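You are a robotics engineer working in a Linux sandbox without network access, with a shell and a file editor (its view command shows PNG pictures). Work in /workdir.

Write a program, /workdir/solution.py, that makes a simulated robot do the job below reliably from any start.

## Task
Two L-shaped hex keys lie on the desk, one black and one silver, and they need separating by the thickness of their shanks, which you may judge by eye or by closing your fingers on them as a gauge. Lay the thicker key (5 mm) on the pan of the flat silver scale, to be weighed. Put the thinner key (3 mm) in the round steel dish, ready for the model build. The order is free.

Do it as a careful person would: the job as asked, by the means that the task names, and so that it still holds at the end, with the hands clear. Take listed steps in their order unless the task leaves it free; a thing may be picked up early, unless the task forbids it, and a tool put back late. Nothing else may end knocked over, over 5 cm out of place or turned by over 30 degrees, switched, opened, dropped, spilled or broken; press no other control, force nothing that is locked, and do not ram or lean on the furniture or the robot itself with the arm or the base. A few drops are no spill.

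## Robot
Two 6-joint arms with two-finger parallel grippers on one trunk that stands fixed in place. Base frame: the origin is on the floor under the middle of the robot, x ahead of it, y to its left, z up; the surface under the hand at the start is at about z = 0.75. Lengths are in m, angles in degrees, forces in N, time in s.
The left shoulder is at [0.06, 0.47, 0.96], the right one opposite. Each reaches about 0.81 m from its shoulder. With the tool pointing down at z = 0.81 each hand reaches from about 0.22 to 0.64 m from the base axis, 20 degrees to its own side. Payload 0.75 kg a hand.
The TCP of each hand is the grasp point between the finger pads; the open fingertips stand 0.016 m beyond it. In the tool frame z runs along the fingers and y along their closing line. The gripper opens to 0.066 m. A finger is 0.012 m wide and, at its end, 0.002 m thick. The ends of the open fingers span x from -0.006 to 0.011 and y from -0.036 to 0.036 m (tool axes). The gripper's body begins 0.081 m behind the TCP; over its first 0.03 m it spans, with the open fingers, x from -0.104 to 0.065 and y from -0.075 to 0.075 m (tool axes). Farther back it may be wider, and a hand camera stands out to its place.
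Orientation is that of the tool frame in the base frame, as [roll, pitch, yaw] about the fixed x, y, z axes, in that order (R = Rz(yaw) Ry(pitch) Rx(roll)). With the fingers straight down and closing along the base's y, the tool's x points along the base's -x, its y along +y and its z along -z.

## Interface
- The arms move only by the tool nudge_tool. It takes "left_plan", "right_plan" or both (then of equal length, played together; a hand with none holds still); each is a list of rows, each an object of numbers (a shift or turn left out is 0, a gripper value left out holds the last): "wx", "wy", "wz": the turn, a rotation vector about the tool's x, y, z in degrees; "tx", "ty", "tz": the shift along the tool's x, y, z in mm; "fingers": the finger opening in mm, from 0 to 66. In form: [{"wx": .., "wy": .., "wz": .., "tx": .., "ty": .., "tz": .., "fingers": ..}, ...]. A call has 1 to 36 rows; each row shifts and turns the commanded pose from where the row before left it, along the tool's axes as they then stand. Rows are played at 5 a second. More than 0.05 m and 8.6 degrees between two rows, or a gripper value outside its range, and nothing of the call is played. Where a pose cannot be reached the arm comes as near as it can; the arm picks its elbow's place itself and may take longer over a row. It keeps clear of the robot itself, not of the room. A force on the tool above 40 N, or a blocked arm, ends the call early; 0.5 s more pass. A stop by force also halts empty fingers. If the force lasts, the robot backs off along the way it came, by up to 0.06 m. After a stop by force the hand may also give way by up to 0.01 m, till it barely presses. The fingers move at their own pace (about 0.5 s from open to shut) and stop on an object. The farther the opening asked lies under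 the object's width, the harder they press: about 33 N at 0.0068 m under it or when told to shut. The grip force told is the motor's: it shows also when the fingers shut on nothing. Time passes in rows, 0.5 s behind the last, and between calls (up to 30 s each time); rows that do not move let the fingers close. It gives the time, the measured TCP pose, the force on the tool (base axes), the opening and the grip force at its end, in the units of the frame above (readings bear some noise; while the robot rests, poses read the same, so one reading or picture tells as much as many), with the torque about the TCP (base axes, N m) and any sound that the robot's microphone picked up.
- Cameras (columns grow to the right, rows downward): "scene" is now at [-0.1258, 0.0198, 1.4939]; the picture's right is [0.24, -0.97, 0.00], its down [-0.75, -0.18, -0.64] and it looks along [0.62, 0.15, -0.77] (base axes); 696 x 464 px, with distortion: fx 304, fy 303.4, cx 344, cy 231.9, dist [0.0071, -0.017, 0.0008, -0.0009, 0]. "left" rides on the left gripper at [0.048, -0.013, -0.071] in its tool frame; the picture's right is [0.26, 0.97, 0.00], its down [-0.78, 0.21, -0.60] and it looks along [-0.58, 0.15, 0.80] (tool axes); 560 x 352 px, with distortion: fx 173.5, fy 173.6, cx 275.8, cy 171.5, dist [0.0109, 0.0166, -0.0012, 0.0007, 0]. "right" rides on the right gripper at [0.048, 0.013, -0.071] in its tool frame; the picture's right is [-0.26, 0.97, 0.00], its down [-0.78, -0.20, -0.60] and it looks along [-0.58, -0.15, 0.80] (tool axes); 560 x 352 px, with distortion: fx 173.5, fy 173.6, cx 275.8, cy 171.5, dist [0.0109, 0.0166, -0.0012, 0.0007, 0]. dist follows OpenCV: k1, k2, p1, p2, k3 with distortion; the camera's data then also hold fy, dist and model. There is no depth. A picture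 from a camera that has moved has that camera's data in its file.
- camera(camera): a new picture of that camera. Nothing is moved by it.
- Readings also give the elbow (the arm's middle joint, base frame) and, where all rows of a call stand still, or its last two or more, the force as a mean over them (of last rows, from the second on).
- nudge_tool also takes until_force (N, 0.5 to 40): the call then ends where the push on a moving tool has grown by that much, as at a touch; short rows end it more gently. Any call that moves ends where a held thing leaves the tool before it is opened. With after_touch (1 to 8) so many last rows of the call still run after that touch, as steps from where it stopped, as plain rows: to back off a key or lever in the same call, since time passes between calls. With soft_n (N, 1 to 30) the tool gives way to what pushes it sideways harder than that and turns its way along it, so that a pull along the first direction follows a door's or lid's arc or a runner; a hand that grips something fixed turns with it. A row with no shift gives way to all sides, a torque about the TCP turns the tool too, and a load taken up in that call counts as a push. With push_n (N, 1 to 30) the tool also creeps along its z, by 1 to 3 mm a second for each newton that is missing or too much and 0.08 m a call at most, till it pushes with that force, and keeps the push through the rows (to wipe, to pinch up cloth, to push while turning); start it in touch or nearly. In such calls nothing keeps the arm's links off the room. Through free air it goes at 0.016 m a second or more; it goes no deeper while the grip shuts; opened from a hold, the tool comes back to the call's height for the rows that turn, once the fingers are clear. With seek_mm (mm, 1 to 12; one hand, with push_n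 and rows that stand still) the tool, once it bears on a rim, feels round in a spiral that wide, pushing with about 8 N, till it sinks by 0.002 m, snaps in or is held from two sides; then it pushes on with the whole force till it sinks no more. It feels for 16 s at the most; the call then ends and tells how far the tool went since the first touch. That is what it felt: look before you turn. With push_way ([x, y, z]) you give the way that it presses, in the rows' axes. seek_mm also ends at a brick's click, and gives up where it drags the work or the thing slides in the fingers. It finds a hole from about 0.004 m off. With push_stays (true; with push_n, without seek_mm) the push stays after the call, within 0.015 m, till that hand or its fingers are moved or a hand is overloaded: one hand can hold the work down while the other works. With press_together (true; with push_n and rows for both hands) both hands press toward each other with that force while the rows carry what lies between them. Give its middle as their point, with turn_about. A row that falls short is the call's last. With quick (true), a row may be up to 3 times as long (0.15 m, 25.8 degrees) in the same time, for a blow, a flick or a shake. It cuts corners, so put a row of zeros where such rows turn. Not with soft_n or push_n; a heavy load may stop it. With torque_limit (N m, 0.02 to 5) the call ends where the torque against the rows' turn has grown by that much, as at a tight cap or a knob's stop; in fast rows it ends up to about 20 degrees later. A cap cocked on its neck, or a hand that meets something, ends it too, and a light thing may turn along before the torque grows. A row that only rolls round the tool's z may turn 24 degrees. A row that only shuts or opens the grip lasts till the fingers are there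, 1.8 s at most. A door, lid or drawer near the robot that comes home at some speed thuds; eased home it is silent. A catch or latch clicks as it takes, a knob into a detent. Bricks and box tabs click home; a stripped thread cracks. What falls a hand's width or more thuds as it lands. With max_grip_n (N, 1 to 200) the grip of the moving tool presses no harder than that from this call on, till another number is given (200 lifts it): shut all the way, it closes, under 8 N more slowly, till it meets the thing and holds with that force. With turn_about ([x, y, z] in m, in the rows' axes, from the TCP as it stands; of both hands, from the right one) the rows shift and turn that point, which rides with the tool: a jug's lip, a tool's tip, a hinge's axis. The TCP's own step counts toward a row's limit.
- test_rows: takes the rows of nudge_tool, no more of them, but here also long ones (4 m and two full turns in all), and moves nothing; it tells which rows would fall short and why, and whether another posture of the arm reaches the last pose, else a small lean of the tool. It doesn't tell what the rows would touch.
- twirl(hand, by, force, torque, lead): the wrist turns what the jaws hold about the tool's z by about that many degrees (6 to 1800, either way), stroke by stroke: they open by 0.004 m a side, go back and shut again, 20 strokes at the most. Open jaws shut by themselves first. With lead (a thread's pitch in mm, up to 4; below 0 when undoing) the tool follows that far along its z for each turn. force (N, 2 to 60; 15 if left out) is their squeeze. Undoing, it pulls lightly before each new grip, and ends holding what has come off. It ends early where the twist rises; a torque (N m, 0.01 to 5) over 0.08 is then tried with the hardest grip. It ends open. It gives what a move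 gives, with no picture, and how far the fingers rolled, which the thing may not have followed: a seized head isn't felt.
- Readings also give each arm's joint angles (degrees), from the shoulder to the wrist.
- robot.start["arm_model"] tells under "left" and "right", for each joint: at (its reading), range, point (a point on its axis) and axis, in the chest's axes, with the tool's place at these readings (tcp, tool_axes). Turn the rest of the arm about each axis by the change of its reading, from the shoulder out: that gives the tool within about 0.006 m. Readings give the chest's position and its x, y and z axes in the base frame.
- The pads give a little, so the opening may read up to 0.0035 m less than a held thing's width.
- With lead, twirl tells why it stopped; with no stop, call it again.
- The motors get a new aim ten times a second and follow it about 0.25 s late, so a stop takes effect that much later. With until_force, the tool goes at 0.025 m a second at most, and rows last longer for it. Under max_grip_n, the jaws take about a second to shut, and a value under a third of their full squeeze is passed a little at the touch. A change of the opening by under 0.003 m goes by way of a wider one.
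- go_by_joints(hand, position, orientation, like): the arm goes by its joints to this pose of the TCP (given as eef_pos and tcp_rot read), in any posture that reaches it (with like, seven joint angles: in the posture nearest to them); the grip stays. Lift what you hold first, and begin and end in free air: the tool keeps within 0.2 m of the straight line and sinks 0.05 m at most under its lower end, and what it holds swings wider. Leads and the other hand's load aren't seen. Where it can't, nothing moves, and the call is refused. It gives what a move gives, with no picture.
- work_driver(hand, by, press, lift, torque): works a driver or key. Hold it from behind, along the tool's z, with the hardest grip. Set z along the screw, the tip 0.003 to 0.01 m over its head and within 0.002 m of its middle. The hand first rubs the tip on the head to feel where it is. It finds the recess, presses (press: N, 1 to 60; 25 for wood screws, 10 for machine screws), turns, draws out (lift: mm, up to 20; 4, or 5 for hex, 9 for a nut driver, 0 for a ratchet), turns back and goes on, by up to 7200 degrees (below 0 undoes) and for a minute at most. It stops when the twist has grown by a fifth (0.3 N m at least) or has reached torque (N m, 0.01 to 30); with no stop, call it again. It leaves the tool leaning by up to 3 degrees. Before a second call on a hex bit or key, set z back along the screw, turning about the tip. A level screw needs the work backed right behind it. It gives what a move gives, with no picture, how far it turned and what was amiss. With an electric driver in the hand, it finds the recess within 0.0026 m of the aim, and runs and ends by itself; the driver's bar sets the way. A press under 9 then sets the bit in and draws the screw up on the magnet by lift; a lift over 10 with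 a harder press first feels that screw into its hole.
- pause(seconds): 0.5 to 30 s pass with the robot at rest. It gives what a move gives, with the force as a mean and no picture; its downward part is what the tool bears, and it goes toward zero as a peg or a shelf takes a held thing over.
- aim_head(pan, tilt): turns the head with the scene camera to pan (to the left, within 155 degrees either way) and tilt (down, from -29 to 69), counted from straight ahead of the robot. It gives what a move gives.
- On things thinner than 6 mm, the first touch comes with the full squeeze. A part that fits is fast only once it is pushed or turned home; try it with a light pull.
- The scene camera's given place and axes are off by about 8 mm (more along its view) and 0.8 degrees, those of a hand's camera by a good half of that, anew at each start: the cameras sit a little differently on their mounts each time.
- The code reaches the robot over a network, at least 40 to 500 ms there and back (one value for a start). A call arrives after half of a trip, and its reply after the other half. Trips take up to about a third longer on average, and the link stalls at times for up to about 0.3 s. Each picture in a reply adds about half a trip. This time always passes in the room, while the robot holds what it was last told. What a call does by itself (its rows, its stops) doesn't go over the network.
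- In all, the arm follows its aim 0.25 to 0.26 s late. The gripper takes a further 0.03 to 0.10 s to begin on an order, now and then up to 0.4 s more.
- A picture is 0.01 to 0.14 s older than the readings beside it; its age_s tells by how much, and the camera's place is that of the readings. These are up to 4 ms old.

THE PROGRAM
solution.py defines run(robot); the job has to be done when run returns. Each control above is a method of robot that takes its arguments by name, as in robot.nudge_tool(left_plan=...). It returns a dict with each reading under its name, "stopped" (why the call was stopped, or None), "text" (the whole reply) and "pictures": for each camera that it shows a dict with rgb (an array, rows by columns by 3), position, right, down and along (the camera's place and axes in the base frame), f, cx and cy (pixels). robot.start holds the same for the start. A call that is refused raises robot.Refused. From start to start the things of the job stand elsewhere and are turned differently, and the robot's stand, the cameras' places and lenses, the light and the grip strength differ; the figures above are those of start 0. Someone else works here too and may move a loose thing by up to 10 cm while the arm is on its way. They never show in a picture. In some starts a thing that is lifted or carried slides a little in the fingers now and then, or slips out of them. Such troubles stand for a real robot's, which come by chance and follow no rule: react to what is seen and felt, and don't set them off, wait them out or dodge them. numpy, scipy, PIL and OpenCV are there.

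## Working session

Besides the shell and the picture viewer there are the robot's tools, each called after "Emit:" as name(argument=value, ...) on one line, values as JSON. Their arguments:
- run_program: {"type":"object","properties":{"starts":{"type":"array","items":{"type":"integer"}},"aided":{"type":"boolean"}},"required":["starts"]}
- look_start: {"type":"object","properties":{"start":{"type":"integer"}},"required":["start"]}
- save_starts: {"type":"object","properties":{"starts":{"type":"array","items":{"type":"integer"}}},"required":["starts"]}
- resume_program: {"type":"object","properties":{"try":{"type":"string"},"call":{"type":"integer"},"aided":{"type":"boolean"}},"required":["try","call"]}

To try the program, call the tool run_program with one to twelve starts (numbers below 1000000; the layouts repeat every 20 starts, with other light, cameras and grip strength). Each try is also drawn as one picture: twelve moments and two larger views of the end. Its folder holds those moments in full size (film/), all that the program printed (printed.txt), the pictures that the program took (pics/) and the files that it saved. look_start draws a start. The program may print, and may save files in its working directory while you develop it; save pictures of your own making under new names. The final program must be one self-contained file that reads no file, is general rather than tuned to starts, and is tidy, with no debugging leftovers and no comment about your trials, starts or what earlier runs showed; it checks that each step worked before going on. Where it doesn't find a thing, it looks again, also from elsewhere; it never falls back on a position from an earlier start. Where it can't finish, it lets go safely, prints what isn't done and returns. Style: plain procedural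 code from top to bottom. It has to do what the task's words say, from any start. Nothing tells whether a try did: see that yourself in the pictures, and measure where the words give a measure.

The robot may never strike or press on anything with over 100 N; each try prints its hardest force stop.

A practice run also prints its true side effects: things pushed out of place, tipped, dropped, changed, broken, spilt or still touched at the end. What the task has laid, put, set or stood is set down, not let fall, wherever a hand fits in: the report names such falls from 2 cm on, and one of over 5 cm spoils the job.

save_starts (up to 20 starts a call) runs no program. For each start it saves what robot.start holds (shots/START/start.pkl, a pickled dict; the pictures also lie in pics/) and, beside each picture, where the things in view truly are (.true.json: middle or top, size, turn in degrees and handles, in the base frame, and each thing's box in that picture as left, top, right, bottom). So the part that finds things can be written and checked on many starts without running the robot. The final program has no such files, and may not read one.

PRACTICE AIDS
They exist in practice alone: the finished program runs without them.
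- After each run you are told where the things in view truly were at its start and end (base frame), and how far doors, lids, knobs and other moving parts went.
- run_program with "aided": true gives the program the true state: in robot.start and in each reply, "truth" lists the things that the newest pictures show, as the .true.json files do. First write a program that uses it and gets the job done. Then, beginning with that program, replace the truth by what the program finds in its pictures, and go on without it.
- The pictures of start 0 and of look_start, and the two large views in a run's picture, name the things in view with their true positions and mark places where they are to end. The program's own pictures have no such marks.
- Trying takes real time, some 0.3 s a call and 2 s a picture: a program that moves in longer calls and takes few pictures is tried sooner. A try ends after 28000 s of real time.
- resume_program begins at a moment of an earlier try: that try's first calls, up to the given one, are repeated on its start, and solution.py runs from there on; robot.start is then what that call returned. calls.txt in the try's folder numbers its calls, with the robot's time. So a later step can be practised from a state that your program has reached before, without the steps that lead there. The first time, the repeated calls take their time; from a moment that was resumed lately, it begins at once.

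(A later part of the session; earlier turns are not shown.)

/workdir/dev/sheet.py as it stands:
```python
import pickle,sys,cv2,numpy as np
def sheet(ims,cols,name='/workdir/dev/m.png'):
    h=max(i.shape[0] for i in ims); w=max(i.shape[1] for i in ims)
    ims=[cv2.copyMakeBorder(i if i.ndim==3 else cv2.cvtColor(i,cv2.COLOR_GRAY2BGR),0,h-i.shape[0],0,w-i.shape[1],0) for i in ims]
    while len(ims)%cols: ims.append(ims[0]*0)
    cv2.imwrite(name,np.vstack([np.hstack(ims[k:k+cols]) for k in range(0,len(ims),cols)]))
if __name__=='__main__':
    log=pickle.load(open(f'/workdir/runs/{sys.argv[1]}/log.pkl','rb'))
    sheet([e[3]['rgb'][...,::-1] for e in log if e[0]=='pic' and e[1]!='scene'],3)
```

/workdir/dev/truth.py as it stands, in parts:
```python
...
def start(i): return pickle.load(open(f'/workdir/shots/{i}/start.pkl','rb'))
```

View /workdir/runs/018_start1010/film.png

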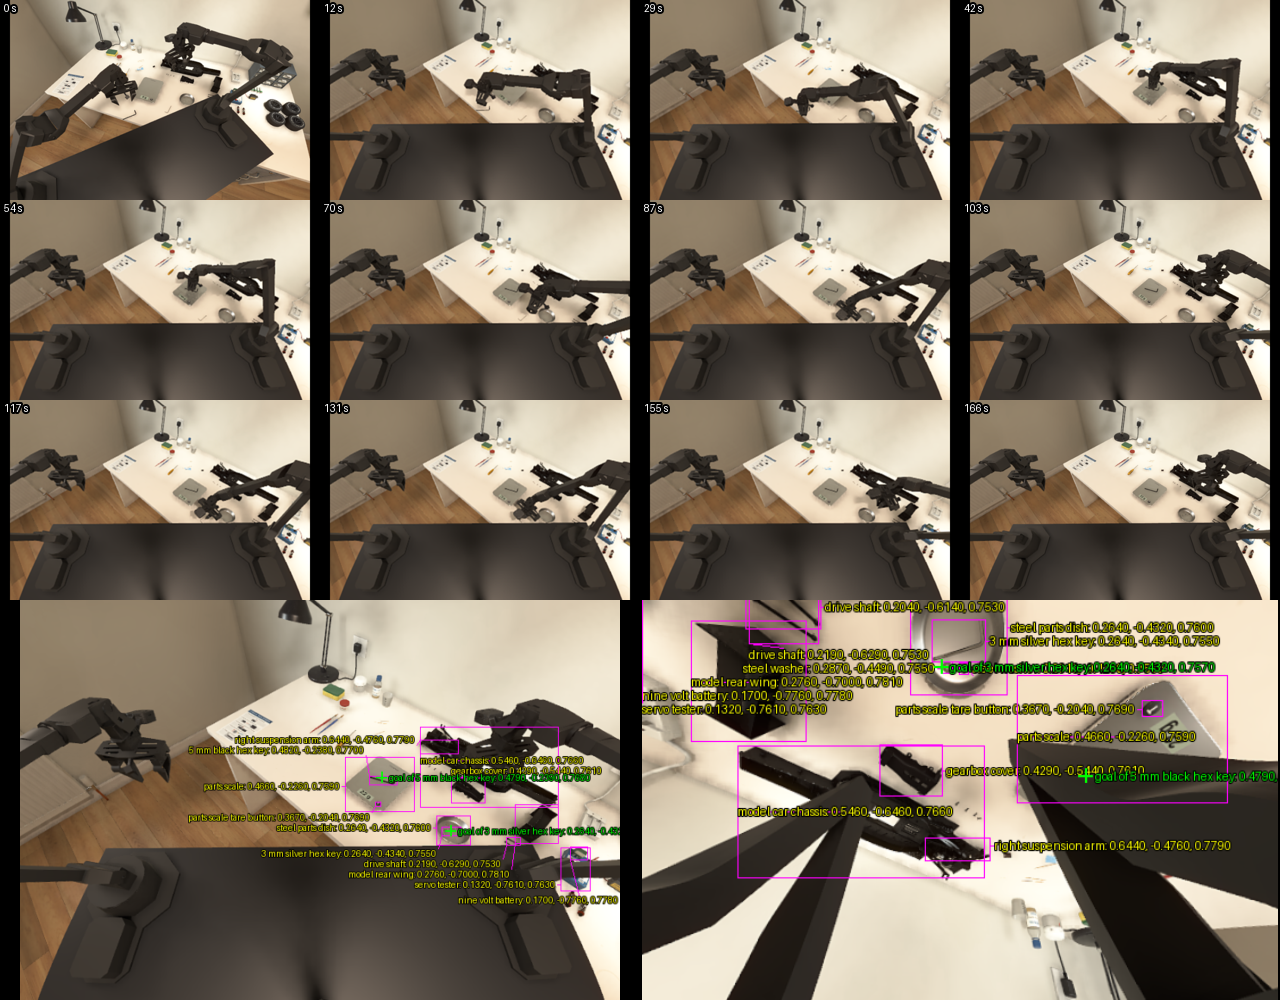

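```bash
cd /workdir/dev && cat build.sh debug.py show.py; cp ../solution.py final_v1.py; cp part1.py part1_v6.py; cp part2.py part2_v6.py; cp part3.py part3_v6.py; ./build.sh; ls
```

```text
#!/bin/bash
cd /workdir/dev; cat part1.py part2.py part3.py > sol.py
if [ "$1" = final ]; then cp sol.py ../solution.py; else cat sol.py debug.py $1 > ../solution.py; fi
python3 -m py_compile ../solution.py && rm -rf ../__pycache__


# ---- development wrapper
import pickle as _pk, copy as _cp
_LOG = []
def _wrap(name):
    f = globals()[name]
    def g(*a, **k):
        st = next((x for x in a if isinstance(x, dict) and "aim" in x), None)
        args = [_cp.deepcopy(x) for x in a if x is not st and isinstance(x, (str, int, float, tuple, list, np.ndarray, dict, type(None))) and not (isinstance(x, dict) and "rgb" in x)]
        _LOG.append(("in", name, args))
        out = f(*a, **k)
        snap = None
        if st:
            r = st["reading"]
            snap = dict(t=r["time_s"], stopped=r["stopped"], truth=r.get("truth"), aim=_cp.deepcopy(st["aim"]), mount=_cp.deepcopy(st["mount"]), lags=_cp.deepcopy(st["lags"]), meas={h: measured(st, h) for h in SHOULDER},
                        reading={k2: v for k2, v in r.items() if k2 not in ("pictures", "truth")})
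        _LOG.append(("out", name, args, _cp.deepcopy(out), snap))
        return out
    globals()[name] = g
for _n in "command go touch_down head_picture hand_picture find line_up pick_up carry set_down let_go lay lies_on deliver look_from park free_spot line_in_dish with_hold draw_out".split():
    if _n in globals(): _wrap(_n)
_run = run
def run(robot):
    try:
        _run(robot)
    finally:
        _pk.dump(_LOG, open("log.pkl", "wb"))
import pickle,sys,glob,numpy as np,cv2
from sheet import sheet
np.set_printoptions(precision=1,suppress=True,linewidth=200)
def th(t): return f"{t['kind']} {t['score']:.2f} ({t['at'][0]*1000:.0f},{t['at'][1]*1000:.0f}) {t['yaw']:.0f}"
def show(run,verbose,t0=0,t1=1e9):
    log=pickle.load(open(f'/workdir/runs/{run}/log.pkl','rb')); ims=[]; stack=[]; zs=[]; cz=[]; goal=None; t=0
    K=np.array([1000,1000,1000,1,1,1])
    def P(*a):
        if t0<=t<=t1: print(*a)
    for e in log:
        if e[0]=='in':
            stack.append(e[1])
            if e[1]=='touch_down': zs=[]
            if e[1]=='carry': cz=[]
            if e[1]=='go': goal=e[2][1]
            continue
        stack.pop(); _,name,args,out,s=e
        if s: t=s['t']
        ctx=[x for x in stack if x!='go'][-1] if [x for x in stack if x!='go'] else ''
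        if name=='command':
            h=args[0]; F=s['reading'][h+'_wrist_force']; m=s['meas'][h]
            if 'touch_down' in stack: zs.append(f"{m[2]*1000:.1f}/{(m[2]-s['aim'][h][2])*1000:.0f}")
            if 'carry' in stack: cz.append(f"{m[2]*1000-750:.0f}")
            if (verbose>1 and 'touch_down' not in stack) or s['stopped'] or not out: P(f"   {ctx} {s['t']} {h} {m*K} miss {(m-goal)[:3]*1000 if 'go' in stack else ''} w {s['reading'][h+'_gripper_width']*1000:.1f} F{np.linalg.norm(F):.0f} lags {np.array(list(s['lags'][h].values()))} {(s['stopped'] or '')[:70]}")
        elif name=='touch_down': P(f'  touch {out*1000:.1f}:',' '.join(zs[-4:] if verbose<2 else zs),'F',s['reading'][args[0]+'_wrist_force'],'pose',s['meas'][args[0]]*K)
        elif name=='carry': P('  carry z',' '.join(cz),out,f"w={s['reading'][args[0]+'_gripper_width']*1000:.1f}")
        elif name in('head_picture','hand_picture'): ims.append(out['rgb'][...,::-1]); last=s; who=args[0] if name=='hand_picture' else None
        elif name=='find':
            if verbose: P(f"  pic{len(ims)-1} {ctx}",'head' if not who else f"{who} {last['meas'][who][:4]*K[:4]}",'|',' ; '.join(th(t) for t in out[:2]))
        elif name=='with_hold':
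            if out['score']>0.55 and (out['hold']!=(0,0.58) or out.get('at_edge')): P(f"  hold {th(out)} {out['hold']} height {out['height']*1000-750:.0f} edge {out.get('at_edge')}")
        elif name=='draw_out': P('  drawn to',s['meas'][args[0]]*K)
        elif name=='free_spot': P('free spot',out and out['at']*1000)
        elif name=='line_in_dish': P(f'  line {out:.4f}')
        elif name=='deliver': P('deliver',args[0],bool(out),f"t={s['t']}")
        elif name=='pick_up': P(' pick_up',args[0],out is not None,f"t={s['t']} w={s['reading'][args[0]+'_gripper_width']*1000:.1f}")
    return ims
if __name__=='__main__':
    ims=show(sys.argv[1],int(sys.argv[2]) if len(sys.argv)>2 else 1,*map(float,sys.argv[4:6]))
    if len(sys.argv)>3 and sys.argv[3]!='-': sheet([ims[int(i)] for i in sys.argv[3].split(',')],3)
    else: sheet([cv2.resize(i,(420,264),interpolation=cv2.INTER_AREA) for i in ims],4)
build.sh
collect.py
crop.py
data.py
debug.py
dish.pkl
drop.py
drop_thickdish.py
drop_thin.py
ends.py
extra.py
final_v1.py
fing.pkl
fing.py
fing2.py
logs.py
m.png
m0.png
m1.png
m2.png
m24.png
mk_dish.py
part1.py
part1_v3.py
part1_v4.py
part1_v5.py
part1_v6.py
part2.py
part2_v3.py
part2_v4.py
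part2_v5.py
part2_v6.py
part3.py
part3_v1.py
part3_v2.py
part3_v3.py
part3_v4.py
part3_v5.py
part3_v6.py
probe.py
relay.py
see.py
sheet.py
show.py
sol.py
t_col.py
t_dish.py
t_dish2.py
t_dish3.py
t_dish4.py
t_dishpic.py
t_find.py
t_loose.py
t_mask.py
t_scale.py
t_touch.py
t_true.py
truth.py
```

Emit:
run_program(starts=[1010,1030,1050,1019])

```text
start 1010: the program ran to its end; ended at 138 s after 100 calls; force stops 0; side effects: none; picture: runs/019_start1010/film.png
truly, at the start (base frame, m): 5 mm black hex key middle [0.326, -0.023, 0.752], turned -90.0 degrees; parts scale pan top [0.479, -0.239, 0.768], turned -135.0 degrees; 3 mm silver hex key middle [0.257, -0.279, 0.751], turned -51.0 degrees; steel parts dish middle [0.262, -0.432, 0.76], turned -179.0 degrees; parts scale tare button middle [0.367, -0.204, 0.769], slid to -0.0 (shut 0.0, open 0.002); steel washer middle [0.288, -0.429, 0.755], turned -139.0 degrees; steel washer middle [0.284, -0.45, 0.755], turned -180.0 degrees; parts scale middle [0.467, -0.226, 0.759], turned -135.0 degrees; gearbox cover middle [0.429, -0.544, 0.761], turned 131.0 degrees; drive shaft middle [0.204, -0.614, 0.753], turned -139.0 degrees; drive shaft middle [0.219, -0.629, 0.753], turned -129.0 degrees; model rear wing middle [0.276, -0.7, 0.781], turned -51.0 degrees; right suspension arm middle [0.644, -0.476, 0.779], turned to -0.0 degrees (shut 0.0, open 22.0); small screwdriver middle [0.707, -0.121, 0.758], turned -38.0 degrees
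truly, at the end (base frame, m): 5 mm black hex key middle [0.482, -0.238, 0.77], turned -103.0 degrees; parts scale pan top [0.479, -0.239, 0.768], turned -135.0 degrees; 3 mm silver hex key middle [0.264, -0.428, 0.755], turned -42.0 degrees; steel parts dish middle [0.267, -0.429, 0.76], turned -179.0 degrees; steel washer middle [0.291, -0.427, 0.755], turned -140.0 degrees; steel washer middle [0.287, -0.448, 0.755], turned -180.0 degrees; gearbox cover middle [0.429, -0.544, 0.761], turned 131.0 degrees; drive shaft middle [0.204, -0.614, 0.753], turned -139.0 degrees; parts scale tare button middle [0.366, -0.204, 0.769], slid to -0.0 (shut 0.0, open 0.002); drive shaft middle [0.219, -0.629, 0.753], turned -129.0 degrees; model rear wing middle [0.276, -0.7, 0.781], turned -51.0 degrees; parts scale middle [0.466, -0.226, 0.759], turned -135.0 degrees; right suspension arm middle [0.644, -0.476, 0.779], turned to -0.0 degrees (shut 0.0, open 22.0); model car chassis middle [0.546, -0.646, 0.766], turned 136.0 degrees; nine volt battery middle [0.17, -0.776, 0.778], turned -135.0 degrees; crown gear middle [0.68, -0.517, 0.782], turned to -0.0 degrees (shut 0.0, open 360.0)
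truly, parts that move: parts scale tare button slides from 0 (shut) to 2 (open) mm: -0 at the start, -0 to -0 on the way, -0 at the end; right suspension arm turns from 0 (shut) to 22 (open) degrees: -0 at the start, -0 to -0 on the way, -0 at the end; crown gear turns from 0 (shut) to 360 (open) degrees: -0 at the start, -0 to -0 on the way, -0 at the end; shock absorber rod slides from 0 (shut) to 11 (open) mm: -0 at the start, -0 to -0 on the way, -0 at the end; left suspension arm turns from 0 (shut) to 22 (open) degrees: -0 at the start, -0 to -0 on the way, -0 at the end; tester switch slides from 0 (shut) to 10 (open) mm: 0 at the start, 0 to 0 on the way, 0 at the end; tester knob turns from 0 (shut) to 135 (open) degrees: 45 at the start, 45 to 45 on the way, 45 at the end
The fingers could not be lined up with the thick key; looking again.
Holding the thin key; the fingers read 1.9 mm.
Holding the thick key; the fingers read 4.8 mm.
Done: the thick key to the scale.
Done: the thin key to the dish.

start 1030: the program ran to its end; ended at 140 s after 104 calls; force stops 0; side effects: none; picture: runs/019_start1030/film.png
truly, at the start (base frame, m): 5 mm black hex key middle [0.326, -0.023, 0.752], turned -90.0 degrees; parts scale pan top [0.479, -0.239, 0.768], turned -135.0 degrees; 3 mm silver hex key middle [0.257, -0.279, 0.751], turned -51.0 degrees; steel parts dish middle [0.262, -0.432, 0.76], turned -179.0 degrees; parts scale tare button middle [0.367, -0.204, 0.769], slid to -0.0 (shut 0.0, open 0.002); gearbox cover middle [0.429, -0.544, 0.761], turned 131.0 degrees; parts scale middle [0.467, -0.226, 0.759], turned -135.0 degrees; right suspension arm middle [0.644, -0.476, 0.779], turned to -0.0 degrees (shut 0.0, open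 22.0); model car chassis middle [0.546, -0.646, 0.766], turned 136.0 degrees; crown gear middle [0.68, -0.517, 0.782], turned to -0.0 degrees (shut 0.0, open 360.0); model rear wing middle [0.276, -0.7, 0.781], turned -51.0 degrees; drive cup middle [0.697, -0.369, 0.756], turned 2.0 degrees; left suspension arm middle [0.712, -0.544, 0.777], turned to -0.0 degrees (shut 0.0, open 22.0); small screwdriver middle [0.707, -0.121, 0.758], turned -38.0 degrees
truly, at the end (base frame, m): 5 mm black hex key middle [0.482, -0.238, 0.77], turned -113.0 degrees; parts scale pan top [0.479, -0.239, 0.768], turned -135.0 degrees; 3 mm silver hex key middle [0.265, -0.433, 0.755], turned -47.0 degrees; steel parts dish middle [0.262, -0.433, 0.76], turned -179.0 degrees; steel washer middle [0.288, -0.429, 0.755], turned -139.0 degrees; steel washer middle [0.284, -0.45, 0.755], turned -179.0 degrees; gearbox cover middle [0.429, -0.544, 0.761], turned 131.0 degrees; drive shaft middle [0.204, -0.614, 0.753], turned -139.0 degrees; drive shaft middle [0.219, -0.629, 0.753], turned -129.0 degrees; parts scale tare button middle [0.367, -0.204, 0.769], slid to -0.0 (shut 0.0, open 0.002); model rear wing middle [0.276, -0.7, 0.781], turned -51.0 degrees; parts scale middle [0.466, -0.226, 0.759], turned -135.0 degrees; right suspension arm middle [0.644, -0.476, 0.779], turned to -0.0 degrees (shut 0.0, open 22.0); model car chassis middle [0.546, -0.646, 0.766], turned 136.0 degrees; nine volt battery middle [0.17, -0.776, 0.778], turned -135.0 degrees; crown gear middle [0.68, -0.517, 0.782], turned to -0.0 degrees (shut 0.0, open 360.0)
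truly, parts that move: parts scale tare button slides from 0 (shut) to 2 (open) mm: -0 at the start, -0 to -0 on the way, -0 at the end; right suspension arm turns from 0 (shut) to 22 (open) degrees: -0 at the start, -0 to -0 on the way, -0 at the end; crown gear turns from 0 (shut) to 360 (open) degrees: -0 at the start, -0 to -0 on the way, -0 at the end; left suspension arm turns from 0 (shut) to 22 (open) degrees: -0 at the start, -0 to -0 on the way, -0 at the end; tester knob turns from 0 (shut) to 135 (open) degrees: 45 at the start, 45 to 45 on the way, 45 at the end; shock absorber rod slides from 0 (shut) to 11 (open) mm: -0 at the start, -0 to -0 on the way, -0 at the end; tester switch slides from 0 (shut) to 10 (open) mm: 0 at the start, 0 to 0 on the way, 0 at the end
The fingers could not be lined up with the thick key; looking again.
Holding the thin key; the fingers read 1.8 mm.
Holding the thick key; the fingers read 4.8 mm.
Done: the thick key to the scale.
Done: the thin key to the dish.

start 1050: the program ran to its end; ended at 159 s after 100 calls; force stops 1, the hardest at 40 N; side effects: none; picture: runs/019_start1050/film.png
truly, at the start (base frame, m): 5 mm black hex key middle [0.326, -0.023, 0.752], turned -90.0 degrees; parts scale pan top [0.479, -0.239, 0.768], turned -135.0 degrees; 3 mm silver hex key middle [0.257, -0.279, 0.751], turned -51.0 degrees; steel parts dish middle [0.262, -0.432, 0.76], turned -179.0 degrees; parts scale tare button middle [0.367, -0.204, 0.769], slid to -0.0 (shut 0.0, open 0.002); steel washer middle [0.288, -0.429, 0.755], turned -139.0 degrees; steel washer middle [0.284, -0.45, 0.755], turned -180.0 degrees; parts scale middle [0.467, -0.226, 0.759], turned -135.0 degrees; gearbox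 cover middle [0.429, -0.544, 0.761], turned 131.0 degrees; drive shaft middle [0.204, -0.614, 0.753], turned -139.0 degrees; drive shaft middle [0.219, -0.629, 0.753], turned -129.0 degrees; small screwdriver middle [0.707, -0.121, 0.758], turned -38.0 degrees; model rear wing middle [0.276, -0.7, 0.781], turned -51.0 degrees; right suspension arm middle [0.644, -0.476, 0.779], turned to -0.0 degrees (shut 0.0, open 22.0)
truly, at the end (base frame, m): 5 mm black hex key middle [0.478, -0.242, 0.77], turned -113.0 degrees; parts scale pan top [0.479, -0.239, 0.768], turned -135.0 degrees; 3 mm silver hex key middle [0.271, -0.427, 0.755], turned -47.0 degrees; steel parts dish middle [0.267, -0.429, 0.76], turned -180.0 degrees; steel washer middle [0.292, -0.426, 0.755], turned -140.0 degrees; steel washer middle [0.288, -0.448, 0.755], turned -180.0 degrees; gearbox cover middle [0.429, -0.544, 0.761], turned 131.0 degrees; drive shaft middle [0.204, -0.614, 0.753], turned -139.0 degrees; drive shaft middle [0.219, -0.629, 0.753], turned -129.0 degrees; parts scale tare button middle [0.366, -0.204, 0.769], slid to -0.0 (shut 0.0, open 0.002); model rear wing middle [0.276, -0.7, 0.781], turned -51.0 degrees; parts scale middle [0.466, -0.226, 0.759], turned -135.0 degrees; right suspension arm middle [0.644, -0.476, 0.779], turned to -0.0 degrees (shut 0.0, open 22.0); model car chassis middle [0.546, -0.646, 0.766], turned 136.0 degrees; nine volt battery middle [0.17, -0.776, 0.778], turned -135.0 degrees; servo tester middle [0.132, -0.761, 0.763], turned -135.0 degrees
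truly, parts that move: parts scale tare button slides from 0 (shut) to 2 (open) mm: -0 at the start, -0 to -0 on the way, -0 at the end; right suspension arm turns from 0 (shut) to 22 (open) degrees: -0 at the start, -0 to -0 on the way, -0 at the end; crown gear turns from 0 (shut) to 360 (open) degrees: -0 at the start, -0 to -0 on the way, -0 at the end; shock absorber rod slides from 0 (shut) to 11 (open) mm: -0 at the start, -0 to -0 on the way, -0 at the end; left suspension arm turns from 0 (shut) to 22 (open) degrees: -0 at the start, -0 to -0 on the way, -0 at the end; tester switch slides from 0 (shut) to 10 (open) mm: 0 at the start, 0 to 0 on the way, 0 at the end; tester knob turns from 0 (shut) to 135 (open) degrees: 45 at the start, 45 to 45 on the way, 45 at the end
The fingers could not be lined up with the thick key; looking again.
Holding the thin key; the fingers read 2.2 mm.
Holding the thick key; the fingers read 5.0 mm.
Done: the thick key to the scale.
Done: the thin key to the dish.

start 1019: the program ran to its end; ended at 105 s after 82 calls; force stops 0; side effects: none; picture: runs/019_start1019/film.png
truly, at the start (base frame, m): 5 mm black hex key middle [0.265, 0.04, 0.752], turned -65.0 degrees; parts scale pan top [0.508, 0.12, 0.768], turned -90.0 degrees; 3 mm silver hex key middle [0.432, -0.169, 0.751], turned 83.0 degrees; steel parts dish middle [0.525, -0.153, 0.76], turned -54.0 degrees; parts scale tare button middle [0.404, 0.065, 0.769], slid to -0.0 (shut 0.0, open 0.002); parts scale middle [0.49, 0.12, 0.759], turned -90.0 degrees; hub carrier middle [0.518, -0.414, 0.766], turned -70.0 degrees
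truly, at the end (base frame, m): 5 mm black hex key middle [0.517, 0.109, 0.77], turned -117.0 degrees; parts scale pan top [0.508, 0.12, 0.768], turned -90.0 degrees; 3 mm silver hex key middle [0.499, -0.162, 0.757], turned 21.0 degrees; steel parts dish middle [0.525, -0.153, 0.76], turned -54.0 degrees; hub carrier middle [0.518, -0.414, 0.766], turned -70.0 degrees; hub carrier middle [0.517, -0.462, 0.766], turned -120.0 degrees; model shock absorber middle [0.517, -0.515, 0.757], turned -90.0 degrees; model shock absorber middle [0.516, -0.55, 0.757], turned -90.0 degrees; small screwdriver middle [0.586, 0.364, 0.758], turned 7.0 degrees; drive shaft middle [0.578, -0.34, 0.753], turned -94.0 degrees; tester knob middle [0.62, -0.495, 0.782], turned to 45.0 degrees (shut 0.0, open 135.0); drive shaft middle [0.6, -0.34, 0.753], turned -84.0 degrees; art brush middle [0.6, 0.508, 0.755], turned -1.0 degrees; instruction sheet middle [0.335, 0.75, 0.75], its own corners [[0.223, 0.813, 0.75], [0.238, 0.665, 0.75], [0.447, 0.687, 0.75], [0.432, 0.834, 0.75]], 100% lying open; art brush middle [0.615, 0.48, 0.755], turned 2.0 degrees; servo tester middle [0.631, -0.495, 0.763], turned -90.0 degrees
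truly, parts that move: parts scale tare button slides from 0 (shut) to 2 (open) mm: -0 at the start, -0 to -0 on the way, -0 at the end; tester knob turns from 0 (shut) to 135 (open) degrees: 45 at the start, 45 to 45 on the way, 45 at the end; right suspension arm turns from 0 (shut) to 22 (open) degrees: -0 at the start, -0 to -0 on the way, -0 at the end; crown gear turns from 0 (shut) to 360 (open) degrees: -0 at the start, -0 to -0 on the way, -0 at the end; pinion shaft turns from 0 (shut) to 360 (open) degrees: -0 at the start, -0 to -0 on the way, -0 at the end
Holding the thick key; the fingers read 4.8 mm.
Holding the thin key; the fingers read 2.1 mm.
The key slipped from the fingers.
Done: the thick key to the scale.
Done: the thin key to the dish.
```

```bash
cd /workdir/dev && python3 show.py 019_start1050 2 | cut -c1-240; echo; python3 show.py 019_start1019 1 | cut -c1-240
```

```text
   park 3.5 left [299.4 423.2 985.6   0.1   1.1  -1.6] miss [-0.6  0.2  5.6] w 66.0 F12 lags [ 1.6 -0.4] 
   park 5.3 right [ 301.  -420.6  983.     0.1    0.1    0.3] miss [1.  2.4 3. ] w 66.0 F7 lags [ 1.6 -0.4] 
  pic0 deliver head | scale 0.38 (469,-227) -45
  pic0 deliver head | thick 0.84 (317,-27) -90 ; thin 0.67 (254,-284) 129
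   look_from 12.3 right [311.1 -42.3 865.8  59.3  -0.2  -0.9] miss [ 0.6 -5.  -6.2] w 66.0 F18 lags [ 1.6 -0.3] 
  pic1 deliver right [311.1 -42.3 865.8  59.3] | thick 0.83 (299,-25) -97 ; thick 0.51 (381,-143) -140
   line_up 15.4 right [300.4 -34.8 799.9  82.6   0.4  -0.3] miss [ 2.6 -2.3 -0.1] w 66.0 F7 lags [ 1.6 -0.3] 
  pic2 line_up right [300.4 -34.8 799.9  82.6] | 
deliver thick False t=15.4
   park 18.1 right [293.8 -49.9 873.7  82.9   0.1  -1.2] miss [-0.8 -4.6 -6.3] w 66.0 F9 lags [ 1.6 -0.4] 
   park 21.8 right [ 301.8 -421.2  985.8    0.2    1.6    0.3] miss [1.8 1.8 5.8] w 66.0 F13 lags [ 1.8 -0.4] 
  pic3 deliver head | dish 0.38 (265,-429) -74
   look_from 25.8 right [ 258.4 -431.4  898.8   11.1    1.5    0.5] miss [4.8 0.1 7.8] w 66.0 F10 lags [ 1.8 -0.4] 
  pic4 deliver right [ 258.4 -431.4  898.8   11.1] | dish 0.45 (253,-413) 118
  pic4 deliver right [ 258.4 -431.4  898.8   11.1] | thick 0.86 (305,-83) -89 ; thin 0.65 (254,-284) 129
   look_from 29.5 right [ 243.  -296.9  870.3   43.4   -0.1   -0.6] miss [-2.2 -4.5 -1.7] w 66.0 F10 lags [ 0.6 -0.4] 
  pic5 deliver right [ 243.  -296.9  870.3   43.4] | thin 0.74 (236,-281) 121 ; thick 0.52 (363,-267) -56
   line_up 34.5 right [ 237.1 -275.3  801.6  121.   -10.6   14.4] miss [3.1 1.5 1.6] w 66.0 F7 lags [ 0.6 -0.4] 
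  pic6 line_up right [ 237.1 -275.3  801.6  121. ] | thin 0.66 (247,-280) 121
   line_up 37.1 right [ 244.1 -279.2  767.4  120.7   -6.5    6.4] miss [-0.8 -3.2 -0.6] w 21.7 F11 lags [ 0.6 -0.4] 
   line_up 38.6 right [ 245.4 -275.5  767.6  120.7   -6.2    6.4] miss [ 0.5  0.5 -0.4] w 21.7 F9 lags [ 0.6 -0.4] 
  pic7 line_up right [ 245.4 -275.5  767.6  120.7] | thin 0.56 (247,-286) 120
  touch 3.2: 764.8/2 762.8/3 758.8/2 756.1/2 753.7/3 753.2/5 F [-0.2, -1.8, 16.5] pose [ 247.3 -273.8  753.2  120.7   -5.9    6.8]
   pick_up 47.2 right [ 247.2 -273.7  753.3  120.7   -5.9    6.8] miss  w 22.6 F11 lags [ 0.6 -0.4] 
   pick_up 48.9 right [ 247.1 -273.7  753.3  120.8   -5.9    7. ] miss  w 10.9 F12 lags [ 0.6 -0.4] 
   pick_up 50.1 right [ 247.  -273.9  753.2  120.6   -6.     6.9] miss  w 10.2 F15 lags [ 0.6 -0.4] 
   pick_up 51.4 right [ 246.1 -274.4  753.4  120.8   -6.2    6.7] miss  w 2.2 F2 lags [ 0.6 -0.4] stopped in row 1 (right hand): the force on the tool passed its limit 
   pick_up 53.3 right [ 246.2 -274.4  753.4  120.8   -6.2    6.7] miss  w 2.2 F2 lags [ 0.6 -0.4] 
  drawn to [ 246.2 -274.4  753.4  120.8   -6.2    6.7]
 pick_up right True t=53.3 w=2.2
   carry 55.2 right [ 242.4 -277.2  788.1  120.4   -6.6    6.6] miss [-3.8 -2.7 -3.1] w 2.2 F10 lags [ 0.6 -0.4] 
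   carry 57.4 right [ 246.5 -319.6  792.   125.3   -6.5    6.3] miss [1.3 2.  0.8] w 2.2 F14 lags [ 0.8 -0.4] 
   carry 59.5 right [ 245.3 -365.8  791.3  130.6   -6.9    5.9] miss [1.1 3.  0.1] w 2.2 F13 lags [ 0.7 -0.4] 
   carry 61.5 right [ 244.3 -413.4  792.   136.2   -7.4    4.9] miss [1.1 2.6 0.8] w 2.2 F11 lags [ 0.7 -0.4] 
  carry z 38 42 41 42 True w=2.2
  pic8 lay right [ 244.3 -413.4  792.   136.2] | dish 0.40 (259,-428) -177
   carry 63.7 right [ 244.7 -413.   791.9  136.1   -7.2    5.2] miss [0.4 0.4 0.7] w 2.2 F5 lags [ 0.5 -0.4] 
   carry 65.6 right [ 249.4 -426.9  791.1  122.1   -6.2    6.6] miss [ 0.8  1.7 -0.1] w 2.2 F8 lags [ 0.5 -0.4] 
  carry z 42 41 True w=2.2
  pic9 lay right [ 249.4 -426.9  791.1  122.1] | dish 0.43 (263,-428) -179
   set_down 67.9 right [ 250.6 -426.5  771.5  121.5   -6.5    6.6] miss [-1.9  1.8 -0.5] w 2.2 F7 lags [ 0.5 -0.4] 
  touch 1.8: 769.3/2 766.5/2 763.3/2 760.2/2 757.3/2 755.8/3 F [-1.1, -0.1, 18.4] pose [ 252.5 -426.2  755.8  121.6   -6.2    6.6]
   let_go 75.7 right [ 252.7 -426.1  755.8  121.6   -6.2    6.6] miss  w 2.2 F9 lags [ 0.5 -0.4] 
   let_go 77.6 right [ 254.3 -426.1  755.9  121.6   -5.7    6.7] miss  w 13.0 F8 lags [ 0.5 -0.4] 
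   let_go 79.8 right [ 253.4 -429.6  792.6  121.5   -6.2    7. ] miss [-4.9  1.1 -2.8] w 13.3 F12 lags [ 0.5 -0.4] 
deliver thin False t=79.8
   park 81.7 right [ 235.6 -431.8  876.3  121.6   -6.2    7.4] miss [-5.   0.5 -3.7] w 13.3 F11 lags [ 0.8 -0.4] 
   park 87.0 right [ 296.6 -424.2  979.3   -0.2    0.2    0.5] miss [-3.4 -1.2 -0.7] w 66.0 F12 lags [ 0.8 -0.4] 
  pic10 deliver head | scale 0.38 (463,-229) -46
  pic10 deliver head | thick 0.85 (299,-85) -89 ; thick 0.47 (342,-131) 174
  pic10 deliver head | thick 0.52 (342,-131) 174
   look_from 93.9 right [291.6 -99.5 870.4  57.5  -0.2  -0.5] miss [-0.7 -4.6 -1.6] w 66.0 F16 lags [ 0.8 -0.4] 
  pic11 deliver right [291.6 -99.5 870.4  57.5] | thick 0.89 (288,-84) -96 ; thin 0.37 (311,-133) 164
   line_up 97.1 right [289.1 -93.7 798.   83.6  -0.1  -0.4] miss [ 2.2 -2.3 -2. ] w 66.0 F6 lags [ 0.8 -0.4] 
  pic12 line_up right [289.1 -93.7 798.   83.6] | thick 0.92 (295,-88) -97
   line_up 99.8 right [295.1 -95.1 770.1  83.1   0.2  -0. ] miss [1.  0.1 2.1] w 21.7 F6 lags [ 0.8 -0.1] 
  pic13 line_up right [295.1 -95.1 770.1  83.1] | thick 0.91 (298,-88) -97
  touch 2.5: 767.1/3 763.9/3 761.5/3 757.2/2 754.9/3 752.7/4 752.6/6 752.5/9 F [-1.4, -4.3, 18.5] pose [295.6 -95.9 752.5  83.2   0.2  -0.2]
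   pick_up 110.5 right [295.7 -95.9 752.6  83.6   0.2  -0. ] miss  w 22.6 F11 lags [ 0.8 -0.3] 
   pick_up 112.2 right [296.3 -93.1 752.5  83.1   0.6   0.6] miss  w 9.0 F4 lags [ 0.8 -0.3] 
   pick_up 113.5 right [296.2 -93.4 752.   83.1   0.6   0.6] miss  w 9.0 F12 lags [ 0.8 -0.3] 
   pick_up 115.7 right [294.4 -93.  751.9  83.2   0.4   0.6] miss  w 5.0 F12 lags [ 0.8 -0.3] 
  drawn to [294.4 -93.  751.9  83.2   0.4   0.6]
 pick_up right True t=115.7 w=5.0
   carry 117.6 right [291.8 -99.2 780.7  83.2  -0.2  -0.9] miss [-2.6 -6.2 -9.8] w 5.0 F9 lags [ 0.8 -0.3] 
   carry 119.1 right [293.4 -94.4 790.8  82.9   0.3   0.5] miss [-0.9 -1.4  0.3] w 5.0 F7 lags [ 1.8 -0.3] 
   carry 121.2 right [ 334.1 -129.5  790.5   76.6    0.4    0.2] miss [-1.6  1.4 -0. ] w 5.0 F18 lags [ 1.6 -0.3] 
   carry 123.3 right [ 375.4 -168.   790.3   70.7    0.3    0.1] miss [-1.5  0.8 -0.2] w 5.0 F15 lags [ 1.7 -0.3] 
   carry 125.7 right [ 413.3 -209.1  788.3   64.8   -0.1   -0.3] miss [-4.8 -2.4 -2.2] w 5.0 F15 lags [ 1.7 -0.3] 
   carry 127.8 right [ 456.1 -247.2  785.8   58.5   -0.7   -0.3] miss [-3.3 -2.6 -4.7] w 5.0 F17 lags [ 1.7 -0.6] 
  carry z 31 41 40 40 38 36 True w=5.0
  pic14 lay head | scale 0.31 (462,-233) -46
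   set_down 132.1 right [ 457.7 -246.4  784.5   58.4   -0.6   -0.1] miss [-2.1 -1.4 -1.5] w 5.0 F9 lags [ 1.7 -0.2] 
  touch 0.8: 782.5/2 778.8/2 777.2/3 774.3/3 770.2/2 769.0/4 768.8/7 F [-0.2, -0.5, 11.3] pose [ 460.2 -245.3  768.8   58.4    0.1    0.2]
   let_go 140.9 right [ 460.6 -245.   768.6   58.4    0.2    0.2] miss  w 5.0 F12 lags [ 1.7 -0.2] 
   let_go 142.7 right [ 461.5 -245.2  769.3   58.3    0.4    0.5] miss  w 13.0 F1 lags [ 1.7 -0.2] 
   let_go 144.8 right [ 456.9 -247.3  804.9   58.2   -0.2    0.2] miss [-4.3 -1.8 -4.4] w 13.0 F8 lags [ 1.7 -0.2] 
deliver thick False t=144.8
   park 146.7 right [ 444.3 -254.1  876.9   58.3   -0.5    0.3] miss [-2.8 -1.3 -3.1] w 13.0 F8 lags [ 1.8 -0.2] 
   park 150.0 right [ 301.  -424.6  982.9    0.3    1.     0.6] miss [ 1.  -1.6  2.9] w 66.0 F12 lags [ 1.6 -0.2] 
  pic15 deliver head | dish 0.41 (263,-431) -172
   look_from 154.0 right [ 252.7 -434.7  895.8   10.7    1.1    0.7] miss [ 1.8 -1.5  4.8] w 66.0 F12 lags [ 1.6 -0.2] 
  pic16 deliver right [ 252.7 -434.7  895.8   10.7] | dish 0.48 (259,-412) 95
  line 0.0336
deliver thin True t=154.0
   park 156.9 right [ 295.6 -425.6  976.4    0.    -0.     0.4] miss [-4.4 -2.6 -3.6] w 66.0 F12 lags [ 0.4 -0.2] 
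  pic17 deliver head | scale 0.36 (450,-230) -45 ; scale 0.19 (335,-59) 44
  pic17 lies_on head | thick 0.79 (459,-242) -113 ; thick 0.43 (479,-303) 147
deliver thick True t=158.3

  pic0 deliver head | scale 0.40 (510,135) -0
  pic0 deliver head | thick 0.86 (266,47) -66 ; thin 0.60 (457,-159) -96
  pic1 deliver left [262.   61.9 876.5 -63.6] | thick 0.74 (240,27) -59
  pic2 line_up left [244.4  23.1 802.5 -58.6] | thick 0.85 (242,32) -57
  pic3 line_up left [245.8  25.7 767.4 -57. ] | thick 0.80 (244,34) -58
  touch 4.2: 755.8/8 754.4/10 754.2/13 754.2/16 F [-3.6, 9.4, 16.5] pose [245.4  27.4 754.2 -57.2  -6.6   6.7]
  drawn to [243.8  24.3 753.8 -57.   -6.7   5.8]
 pick_up left True t=27.4 w=4.8
  carry z 39 41 41 41 39 39 True w=4.8
  pic4 lay head | scale 0.29 (490,121) -1
  touch -0.9: 769.6/9 768.1/10 767.3/12 767.1/15 F [-5.0, 4.6, 12.4] pose [ 494.8  113.8  767.1 -108.     7.1    6.3]
deliver thick False t=54.1
  pic5 deliver head | dish 0.32 (520,-156) -44
  pic6 deliver right [ 504.6 -166.5  886.    34. ] | dish 0.49 (526,-166) -141
  pic6 deliver right [ 504.6 -166.5  886.    34. ] | thick 0.76 (521,122) -119 ; thin 0.60 (435,-172) -97
  pic7 deliver right [ 426.4 -177.9  874.    38.3] | thin 0.73 (444,-182) -97
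  pic8 line_up right [ 443.2 -183.4  802.8   83. ] | thin 0.77 (444,-178) -97
  pic9 line_up right [ 441.5 -183.3  767.5   82.5] | thin 0.65 (444,-176) -96
  touch -1.5: 750.3/4 748.7/6 748.6/9 748.5/12 F [-15.2, -12.0, 17.7] pose [ 443.4 -182.   748.5   82.3   -0.2   -0.1]
  drawn to [ 447.  -179.3  748.5   82.6    0.4    0.7]
 pick_up right True t=84.0 w=2.1
   carry 88.0 right [ 486.4 -175.3  783.1   73.2   -0.3    0.3] miss [-2.7  1.  -3.4] w 0.0 F14 lags [ 1.8 -0.5] stopped in row 6 (right hand): the held thing left the tool; the comma
  carry z 34 33 False w=0.0
deliver thin False t=88.0
  pic10 deliver head | scale 0.37 (498,117) -0
  pic10 lies_on head | thick 0.76 (512,113) -119
deliver thick True t=94.3
  pic11 deliver head | dish 0.27 (527,-161) -101
  pic12 deliver head | dish 0.30 (536,-162) 106
  pic13 deliver right [ 519.7 -173.7  890.8   32.9] | dish 0.47 (527,-165) 42
  line 0.0746
deliver thin True t=101.4
```

```bash
cd /workdir && cat > solution.py <<'EOF'
def run(robot):
    print(robot.start["text"][:1500])
    robot.camera(camera="right")
EOF
cd dev && python3 - <<'EOF'
import cv2,glob
from sheet import sheet
fs=sorted(glob.glob('/workdir/runs/018_start1010/pics/*_right.png'))
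print(fs)
ims=[cv2.imread(f) for f in fs if int(f.split('/')[-1][:3]) in (61,63,67,95,98,102)]
ims+=[cv2.imread(sorted(glob.glob('/workdir/runs/019_start1019/pics/*_right.png'))[-1])]
sheet(ims,3)
EOF
```

```text
['/workdir/runs/018_start1010/pics/000_right.png', '/workdir/runs/018_start1010/pics/008_right.png', '/workdir/runs/018_start1010/pics/010_right.png', '/workdir/runs/018_start1010/pics/014_right.png', '/workdir/runs/018_start1010/pics/058_right.png', '/workdir/runs/018_start1010/pics/061_right.png', '/workdir/runs/018_start1010/pics/063_right.png', '/workdir/runs/018_start1010/pics/067_right.png', '/workdir/runs/018_start1010/pics/093_right.png', '/workdir/runs/018_start1010/pics/095_right.png', '/workdir/runs/018_start1010/pics/098_right.png', '/workdir/runs/018_start1010/pics/102_right.png', '/workdir/runs/018_start1010/pics/122_right.png', '/workdir/runs/018_start1010/pics/144_right.png']
```

View /workdir/dev/m.png

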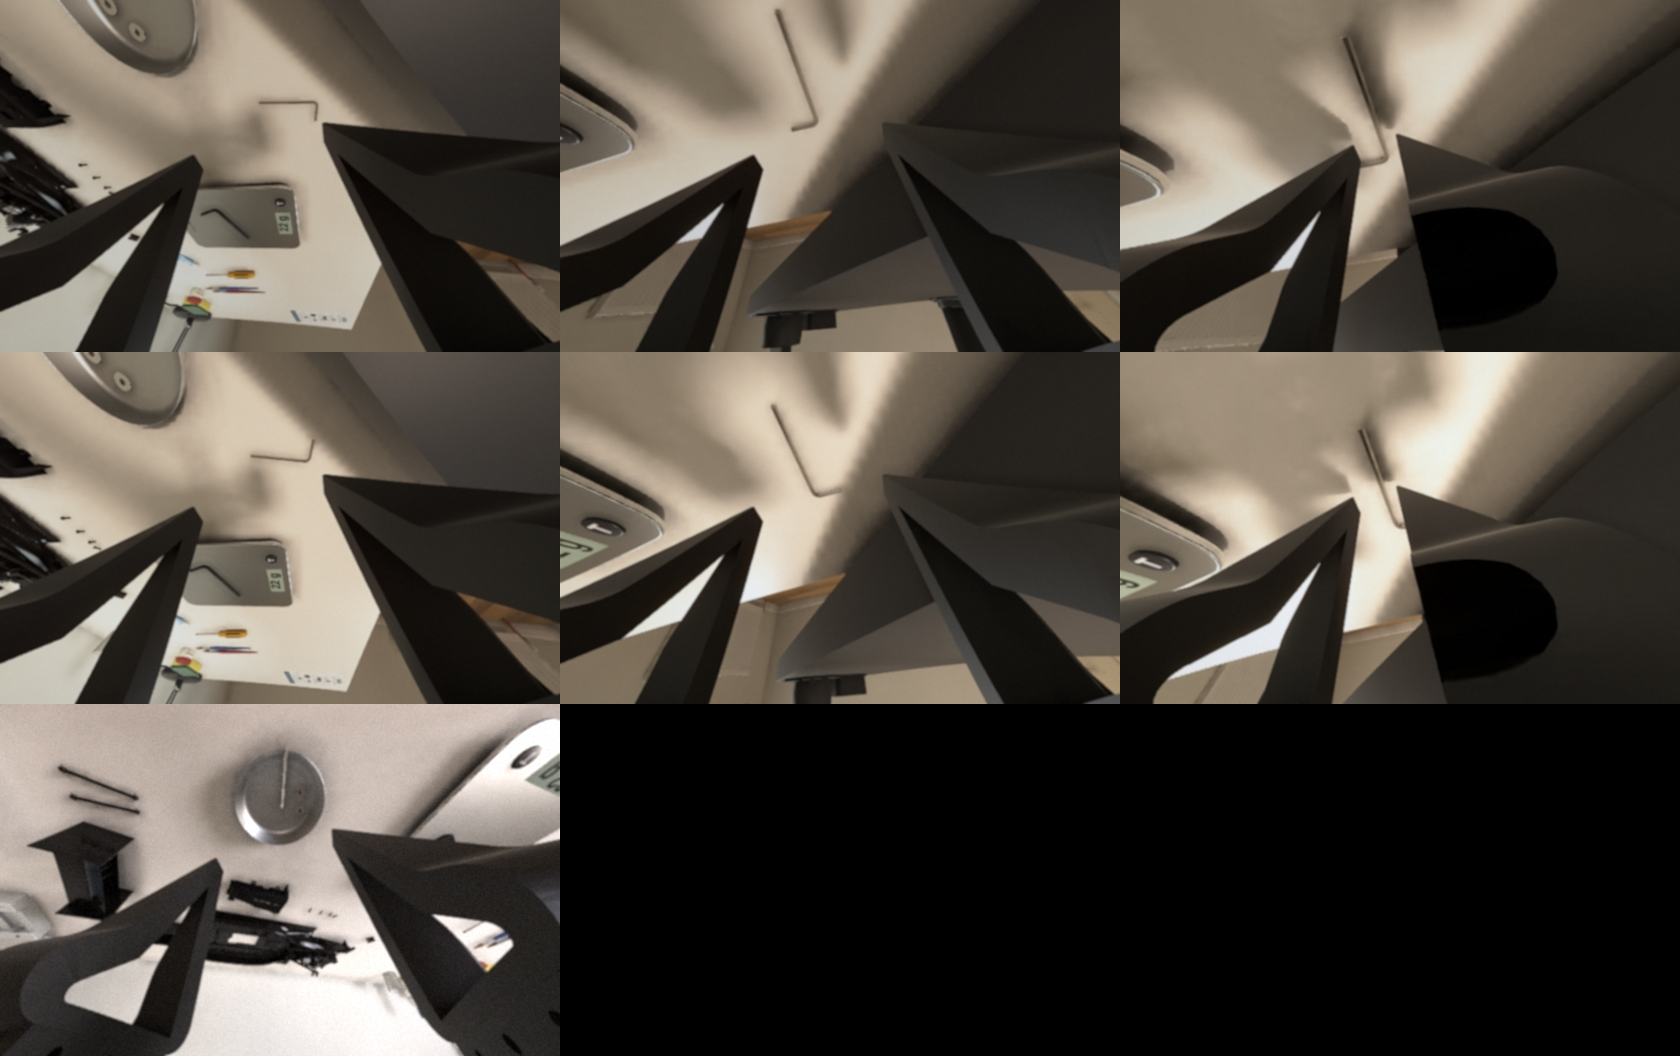

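Emit:
resume_program(try="018_start1010", call=62)

```text
start 1010: the program ran to its end; ended at 85 s after 1 calls; force stops 0; side effects: none; picture: runs/020_start1010/film.png
truly, at the start (base frame, m): 5 mm black hex key middle [0.326, -0.023, 0.752], turned -90.0 degrees; parts scale pan top [0.479, -0.239, 0.768], turned -135.0 degrees; 3 mm silver hex key middle [0.257, -0.279, 0.751], turned -51.0 degrees; steel parts dish middle [0.262, -0.432, 0.76], turned -179.0 degrees; parts scale tare button middle [0.367, -0.204, 0.769], slid to -0.0 (shut 0.0, open 0.002); steel washer middle [0.288, -0.429, 0.755], turned -139.0 degrees; steel washer middle [0.284, -0.45, 0.755], turned -180.0 degrees; parts scale middle [0.467, -0.226, 0.759], turned -135.0 degrees; gearbox cover middle [0.429, -0.544, 0.761], turned 131.0 degrees; drive shaft middle [0.204, -0.614, 0.753], turned -139.0 degrees; drive shaft middle [0.219, -0.629, 0.753], turned -129.0 degrees; model rear wing middle [0.276, -0.7, 0.781], turned -51.0 degrees; right suspension arm middle [0.644, -0.476, 0.779], turned to -0.0 degrees (shut 0.0, open 22.0); small screwdriver middle [0.707, -0.121, 0.758], turned -38.0 degrees
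truly, at the end (base frame, m): 5 mm black hex key middle [0.482, -0.238, 0.77], turned -113.0 degrees; parts scale pan top [0.479, -0.239, 0.768], turned -135.0 degrees; 3 mm silver hex key middle [0.257, -0.279, 0.751], turned -51.0 degrees; steel parts dish middle [0.262, -0.432, 0.76], turned -179.0 degrees; parts scale tare button middle [0.367, -0.204, 0.769], slid to -0.0 (shut 0.0, open 0.002); parts scale middle [0.466, -0.226, 0.759], turned -135.0 degrees; gearbox cover middle [0.429, -0.544, 0.761], turned 131.0 degrees; drive shaft middle [0.219, -0.629, 0.753], turned -129.0 degrees; model rear wing middle [0.276, -0.7, 0.781], turned -51.0 degrees; right suspension arm middle [0.644, -0.476, 0.779], turned to -0.0 degrees (shut 0.0, open 22.0)
truly, parts that move: parts scale tare button slides from 0 (shut) to 2 (open) mm: -0 at the start, -0 to -0 on the way, -0 at the end; right suspension arm turns from 0 (shut) to 22 (open) degrees: -0 at the start, -0 to -0 on the way, -0 at the end; crown gear turns from 0 (shut) to 360 (open) degrees: -0 at the start, -0 to -0 on the way, -0 at the end
time_s: 85.0
left_eef_pos: [0.3002, 0.4233, 1.0012]
left_tcp_rot: [-178.3, 1.2, -179.5]
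left_wrist_force: [0.9, -0.3, 0.0]
left_ft_torque: [0.03, -0.03, 0.0]
left_gripper_width: 0.066
left_gripper_force: 0.0
left_joint angles: [9.8, -21.5, 0.0, 123.0, 1.5, 77.0, 9.9]
left_elbow: [0.006, 0.4788, 1.2609]
right_eef_pos: [0.2475, -0.2742, 0.7703]
right_tcp_rot: [178.6, 11.9, -59.9]
right_wrist_force: [-0.3, -7.0, 12.6]
right_ft_torque: [-0.55, 0.47, 0.12]
right_gripper_width: 0.0228
right_gripper_force: 4.5
right_joint angles: [37.4, 14.8, 0.0, 138.9, 25.7, 28.5, -105.7]
right_elbow: [0.1671, -0.388, 1.235]
right joints allow a turn about the tool's z of: [280.0, -70.0]
chest position: [-0.0003, -0.0001, 0.9602]
chest axes: [[1.0, 0.0, 0.0002], [0.0, 1.0, 0.0], [-0.0002, 0.0, 1.0]]
head pan, tilt: [0.0, 54.9]
```

```bash
cd /workdir && cat > solution.py <<'EOF'
def run(robot):
    r = robot.start
    print(r["stopped"])
    print([l for l in r["text"].split("\n") if l.startswith("right") or not l.startswith(("left", "chest", "head"))])
    robot.camera(camera="right")
EOF
```

```text
(no output)
```

Emit:
resume_program(try="018_start1010", call=63)

```text
start 1010: the program ran to its end; ended at 86 s after 1 calls; force stops 1, the hardest at 48 N; side effects: none; picture: runs/021_start1010/film.png
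truly, at the start (base frame, m): 5 mm black hex key middle [0.326, -0.023, 0.752], turned -90.0 degrees; parts scale pan top [0.479, -0.239, 0.768], turned -135.0 degrees; 3 mm silver hex key middle [0.257, -0.279, 0.751], turned -51.0 degrees; steel parts dish middle [0.262, -0.432, 0.76], turned -179.0 degrees; parts scale tare button middle [0.367, -0.204, 0.769], slid to -0.0 (shut 0.0, open 0.002); steel washer middle [0.288, -0.429, 0.755], turned -139.0 degrees; steel washer middle [0.284, -0.45, 0.755], turned -180.0 degrees; parts scale middle [0.467, -0.226, 0.759], turned -135.0 degrees; gearbox cover middle [0.429, -0.544, 0.761], turned 131.0 degrees; drive shaft middle [0.204, -0.614, 0.753], turned -139.0 degrees; drive shaft middle [0.219, -0.629, 0.753], turned -129.0 degrees; model rear wing middle [0.276, -0.7, 0.781], turned -51.0 degrees; right suspension arm middle [0.644, -0.476, 0.779], turned to -0.0 degrees (shut 0.0, open 22.0); small screwdriver middle [0.707, -0.121, 0.758], turned -38.0 degrees
truly, at the end (base frame, m): 5 mm black hex key middle [0.482, -0.238, 0.77], turned -113.0 degrees; parts scale pan top [0.479, -0.239, 0.768], turned -135.0 degrees; 3 mm silver hex key middle [0.257, -0.279, 0.751], turned -51.0 degrees; steel parts dish middle [0.262, -0.432, 0.76], turned -179.0 degrees; parts scale tare button middle [0.367, -0.204, 0.769], slid to -0.0 (shut 0.0, open 0.002); parts scale middle [0.466, -0.226, 0.759], turned -135.0 degrees; gearbox cover middle [0.429, -0.544, 0.761], turned 131.0 degrees; drive shaft middle [0.219, -0.629, 0.753], turned -129.0 degrees; model rear wing middle [0.276, -0.7, 0.781], turned -51.0 degrees
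truly, parts that move: parts scale tare button slides from 0 (shut) to 2 (open) mm: -0 at the start, -0 to -0 on the way, -0 at the end; right suspension arm turns from 0 (shut) to 22 (open) degrees: -0 at the start, -0 to -0 on the way, -0 at the end
stopped in row 1 (right hand): the force on the tool passed its limit at 48 N (the readings are from after the stop); the commanded pose is now the measured one
['time_s: 85.9', 'right_eef_pos: [0.244, -0.2761, 0.7704]', 'right_tcp_rot: [178.1, 12.0, -59.7]', 'right_wrist_force: [0.8, 1.7, 1.3]', 'right_mean force: [1.57, -6.0, 15.98]', 'right_ft_torque: [-0.08, 0.19, 0.13]', 'right_gripper_width: 0.0079', 'right_gripper_force: 0.1', 'right_joint angles: [37.5, 14.7, 0.0, 139.3, 25.6, 28.9, -105.9]', 'right_elbow: [0.1662, -0.389, 1.2349]', "right joints allow a turn about the tool's z of: [280.0, -70.0]", 'stops so far: 1, the hardest at 48 N', 'stopped in row 1 (right hand): the force on the tool passed its limit at 48 N (the readings are from after the stop); the commanded pose is now the measured one']
```

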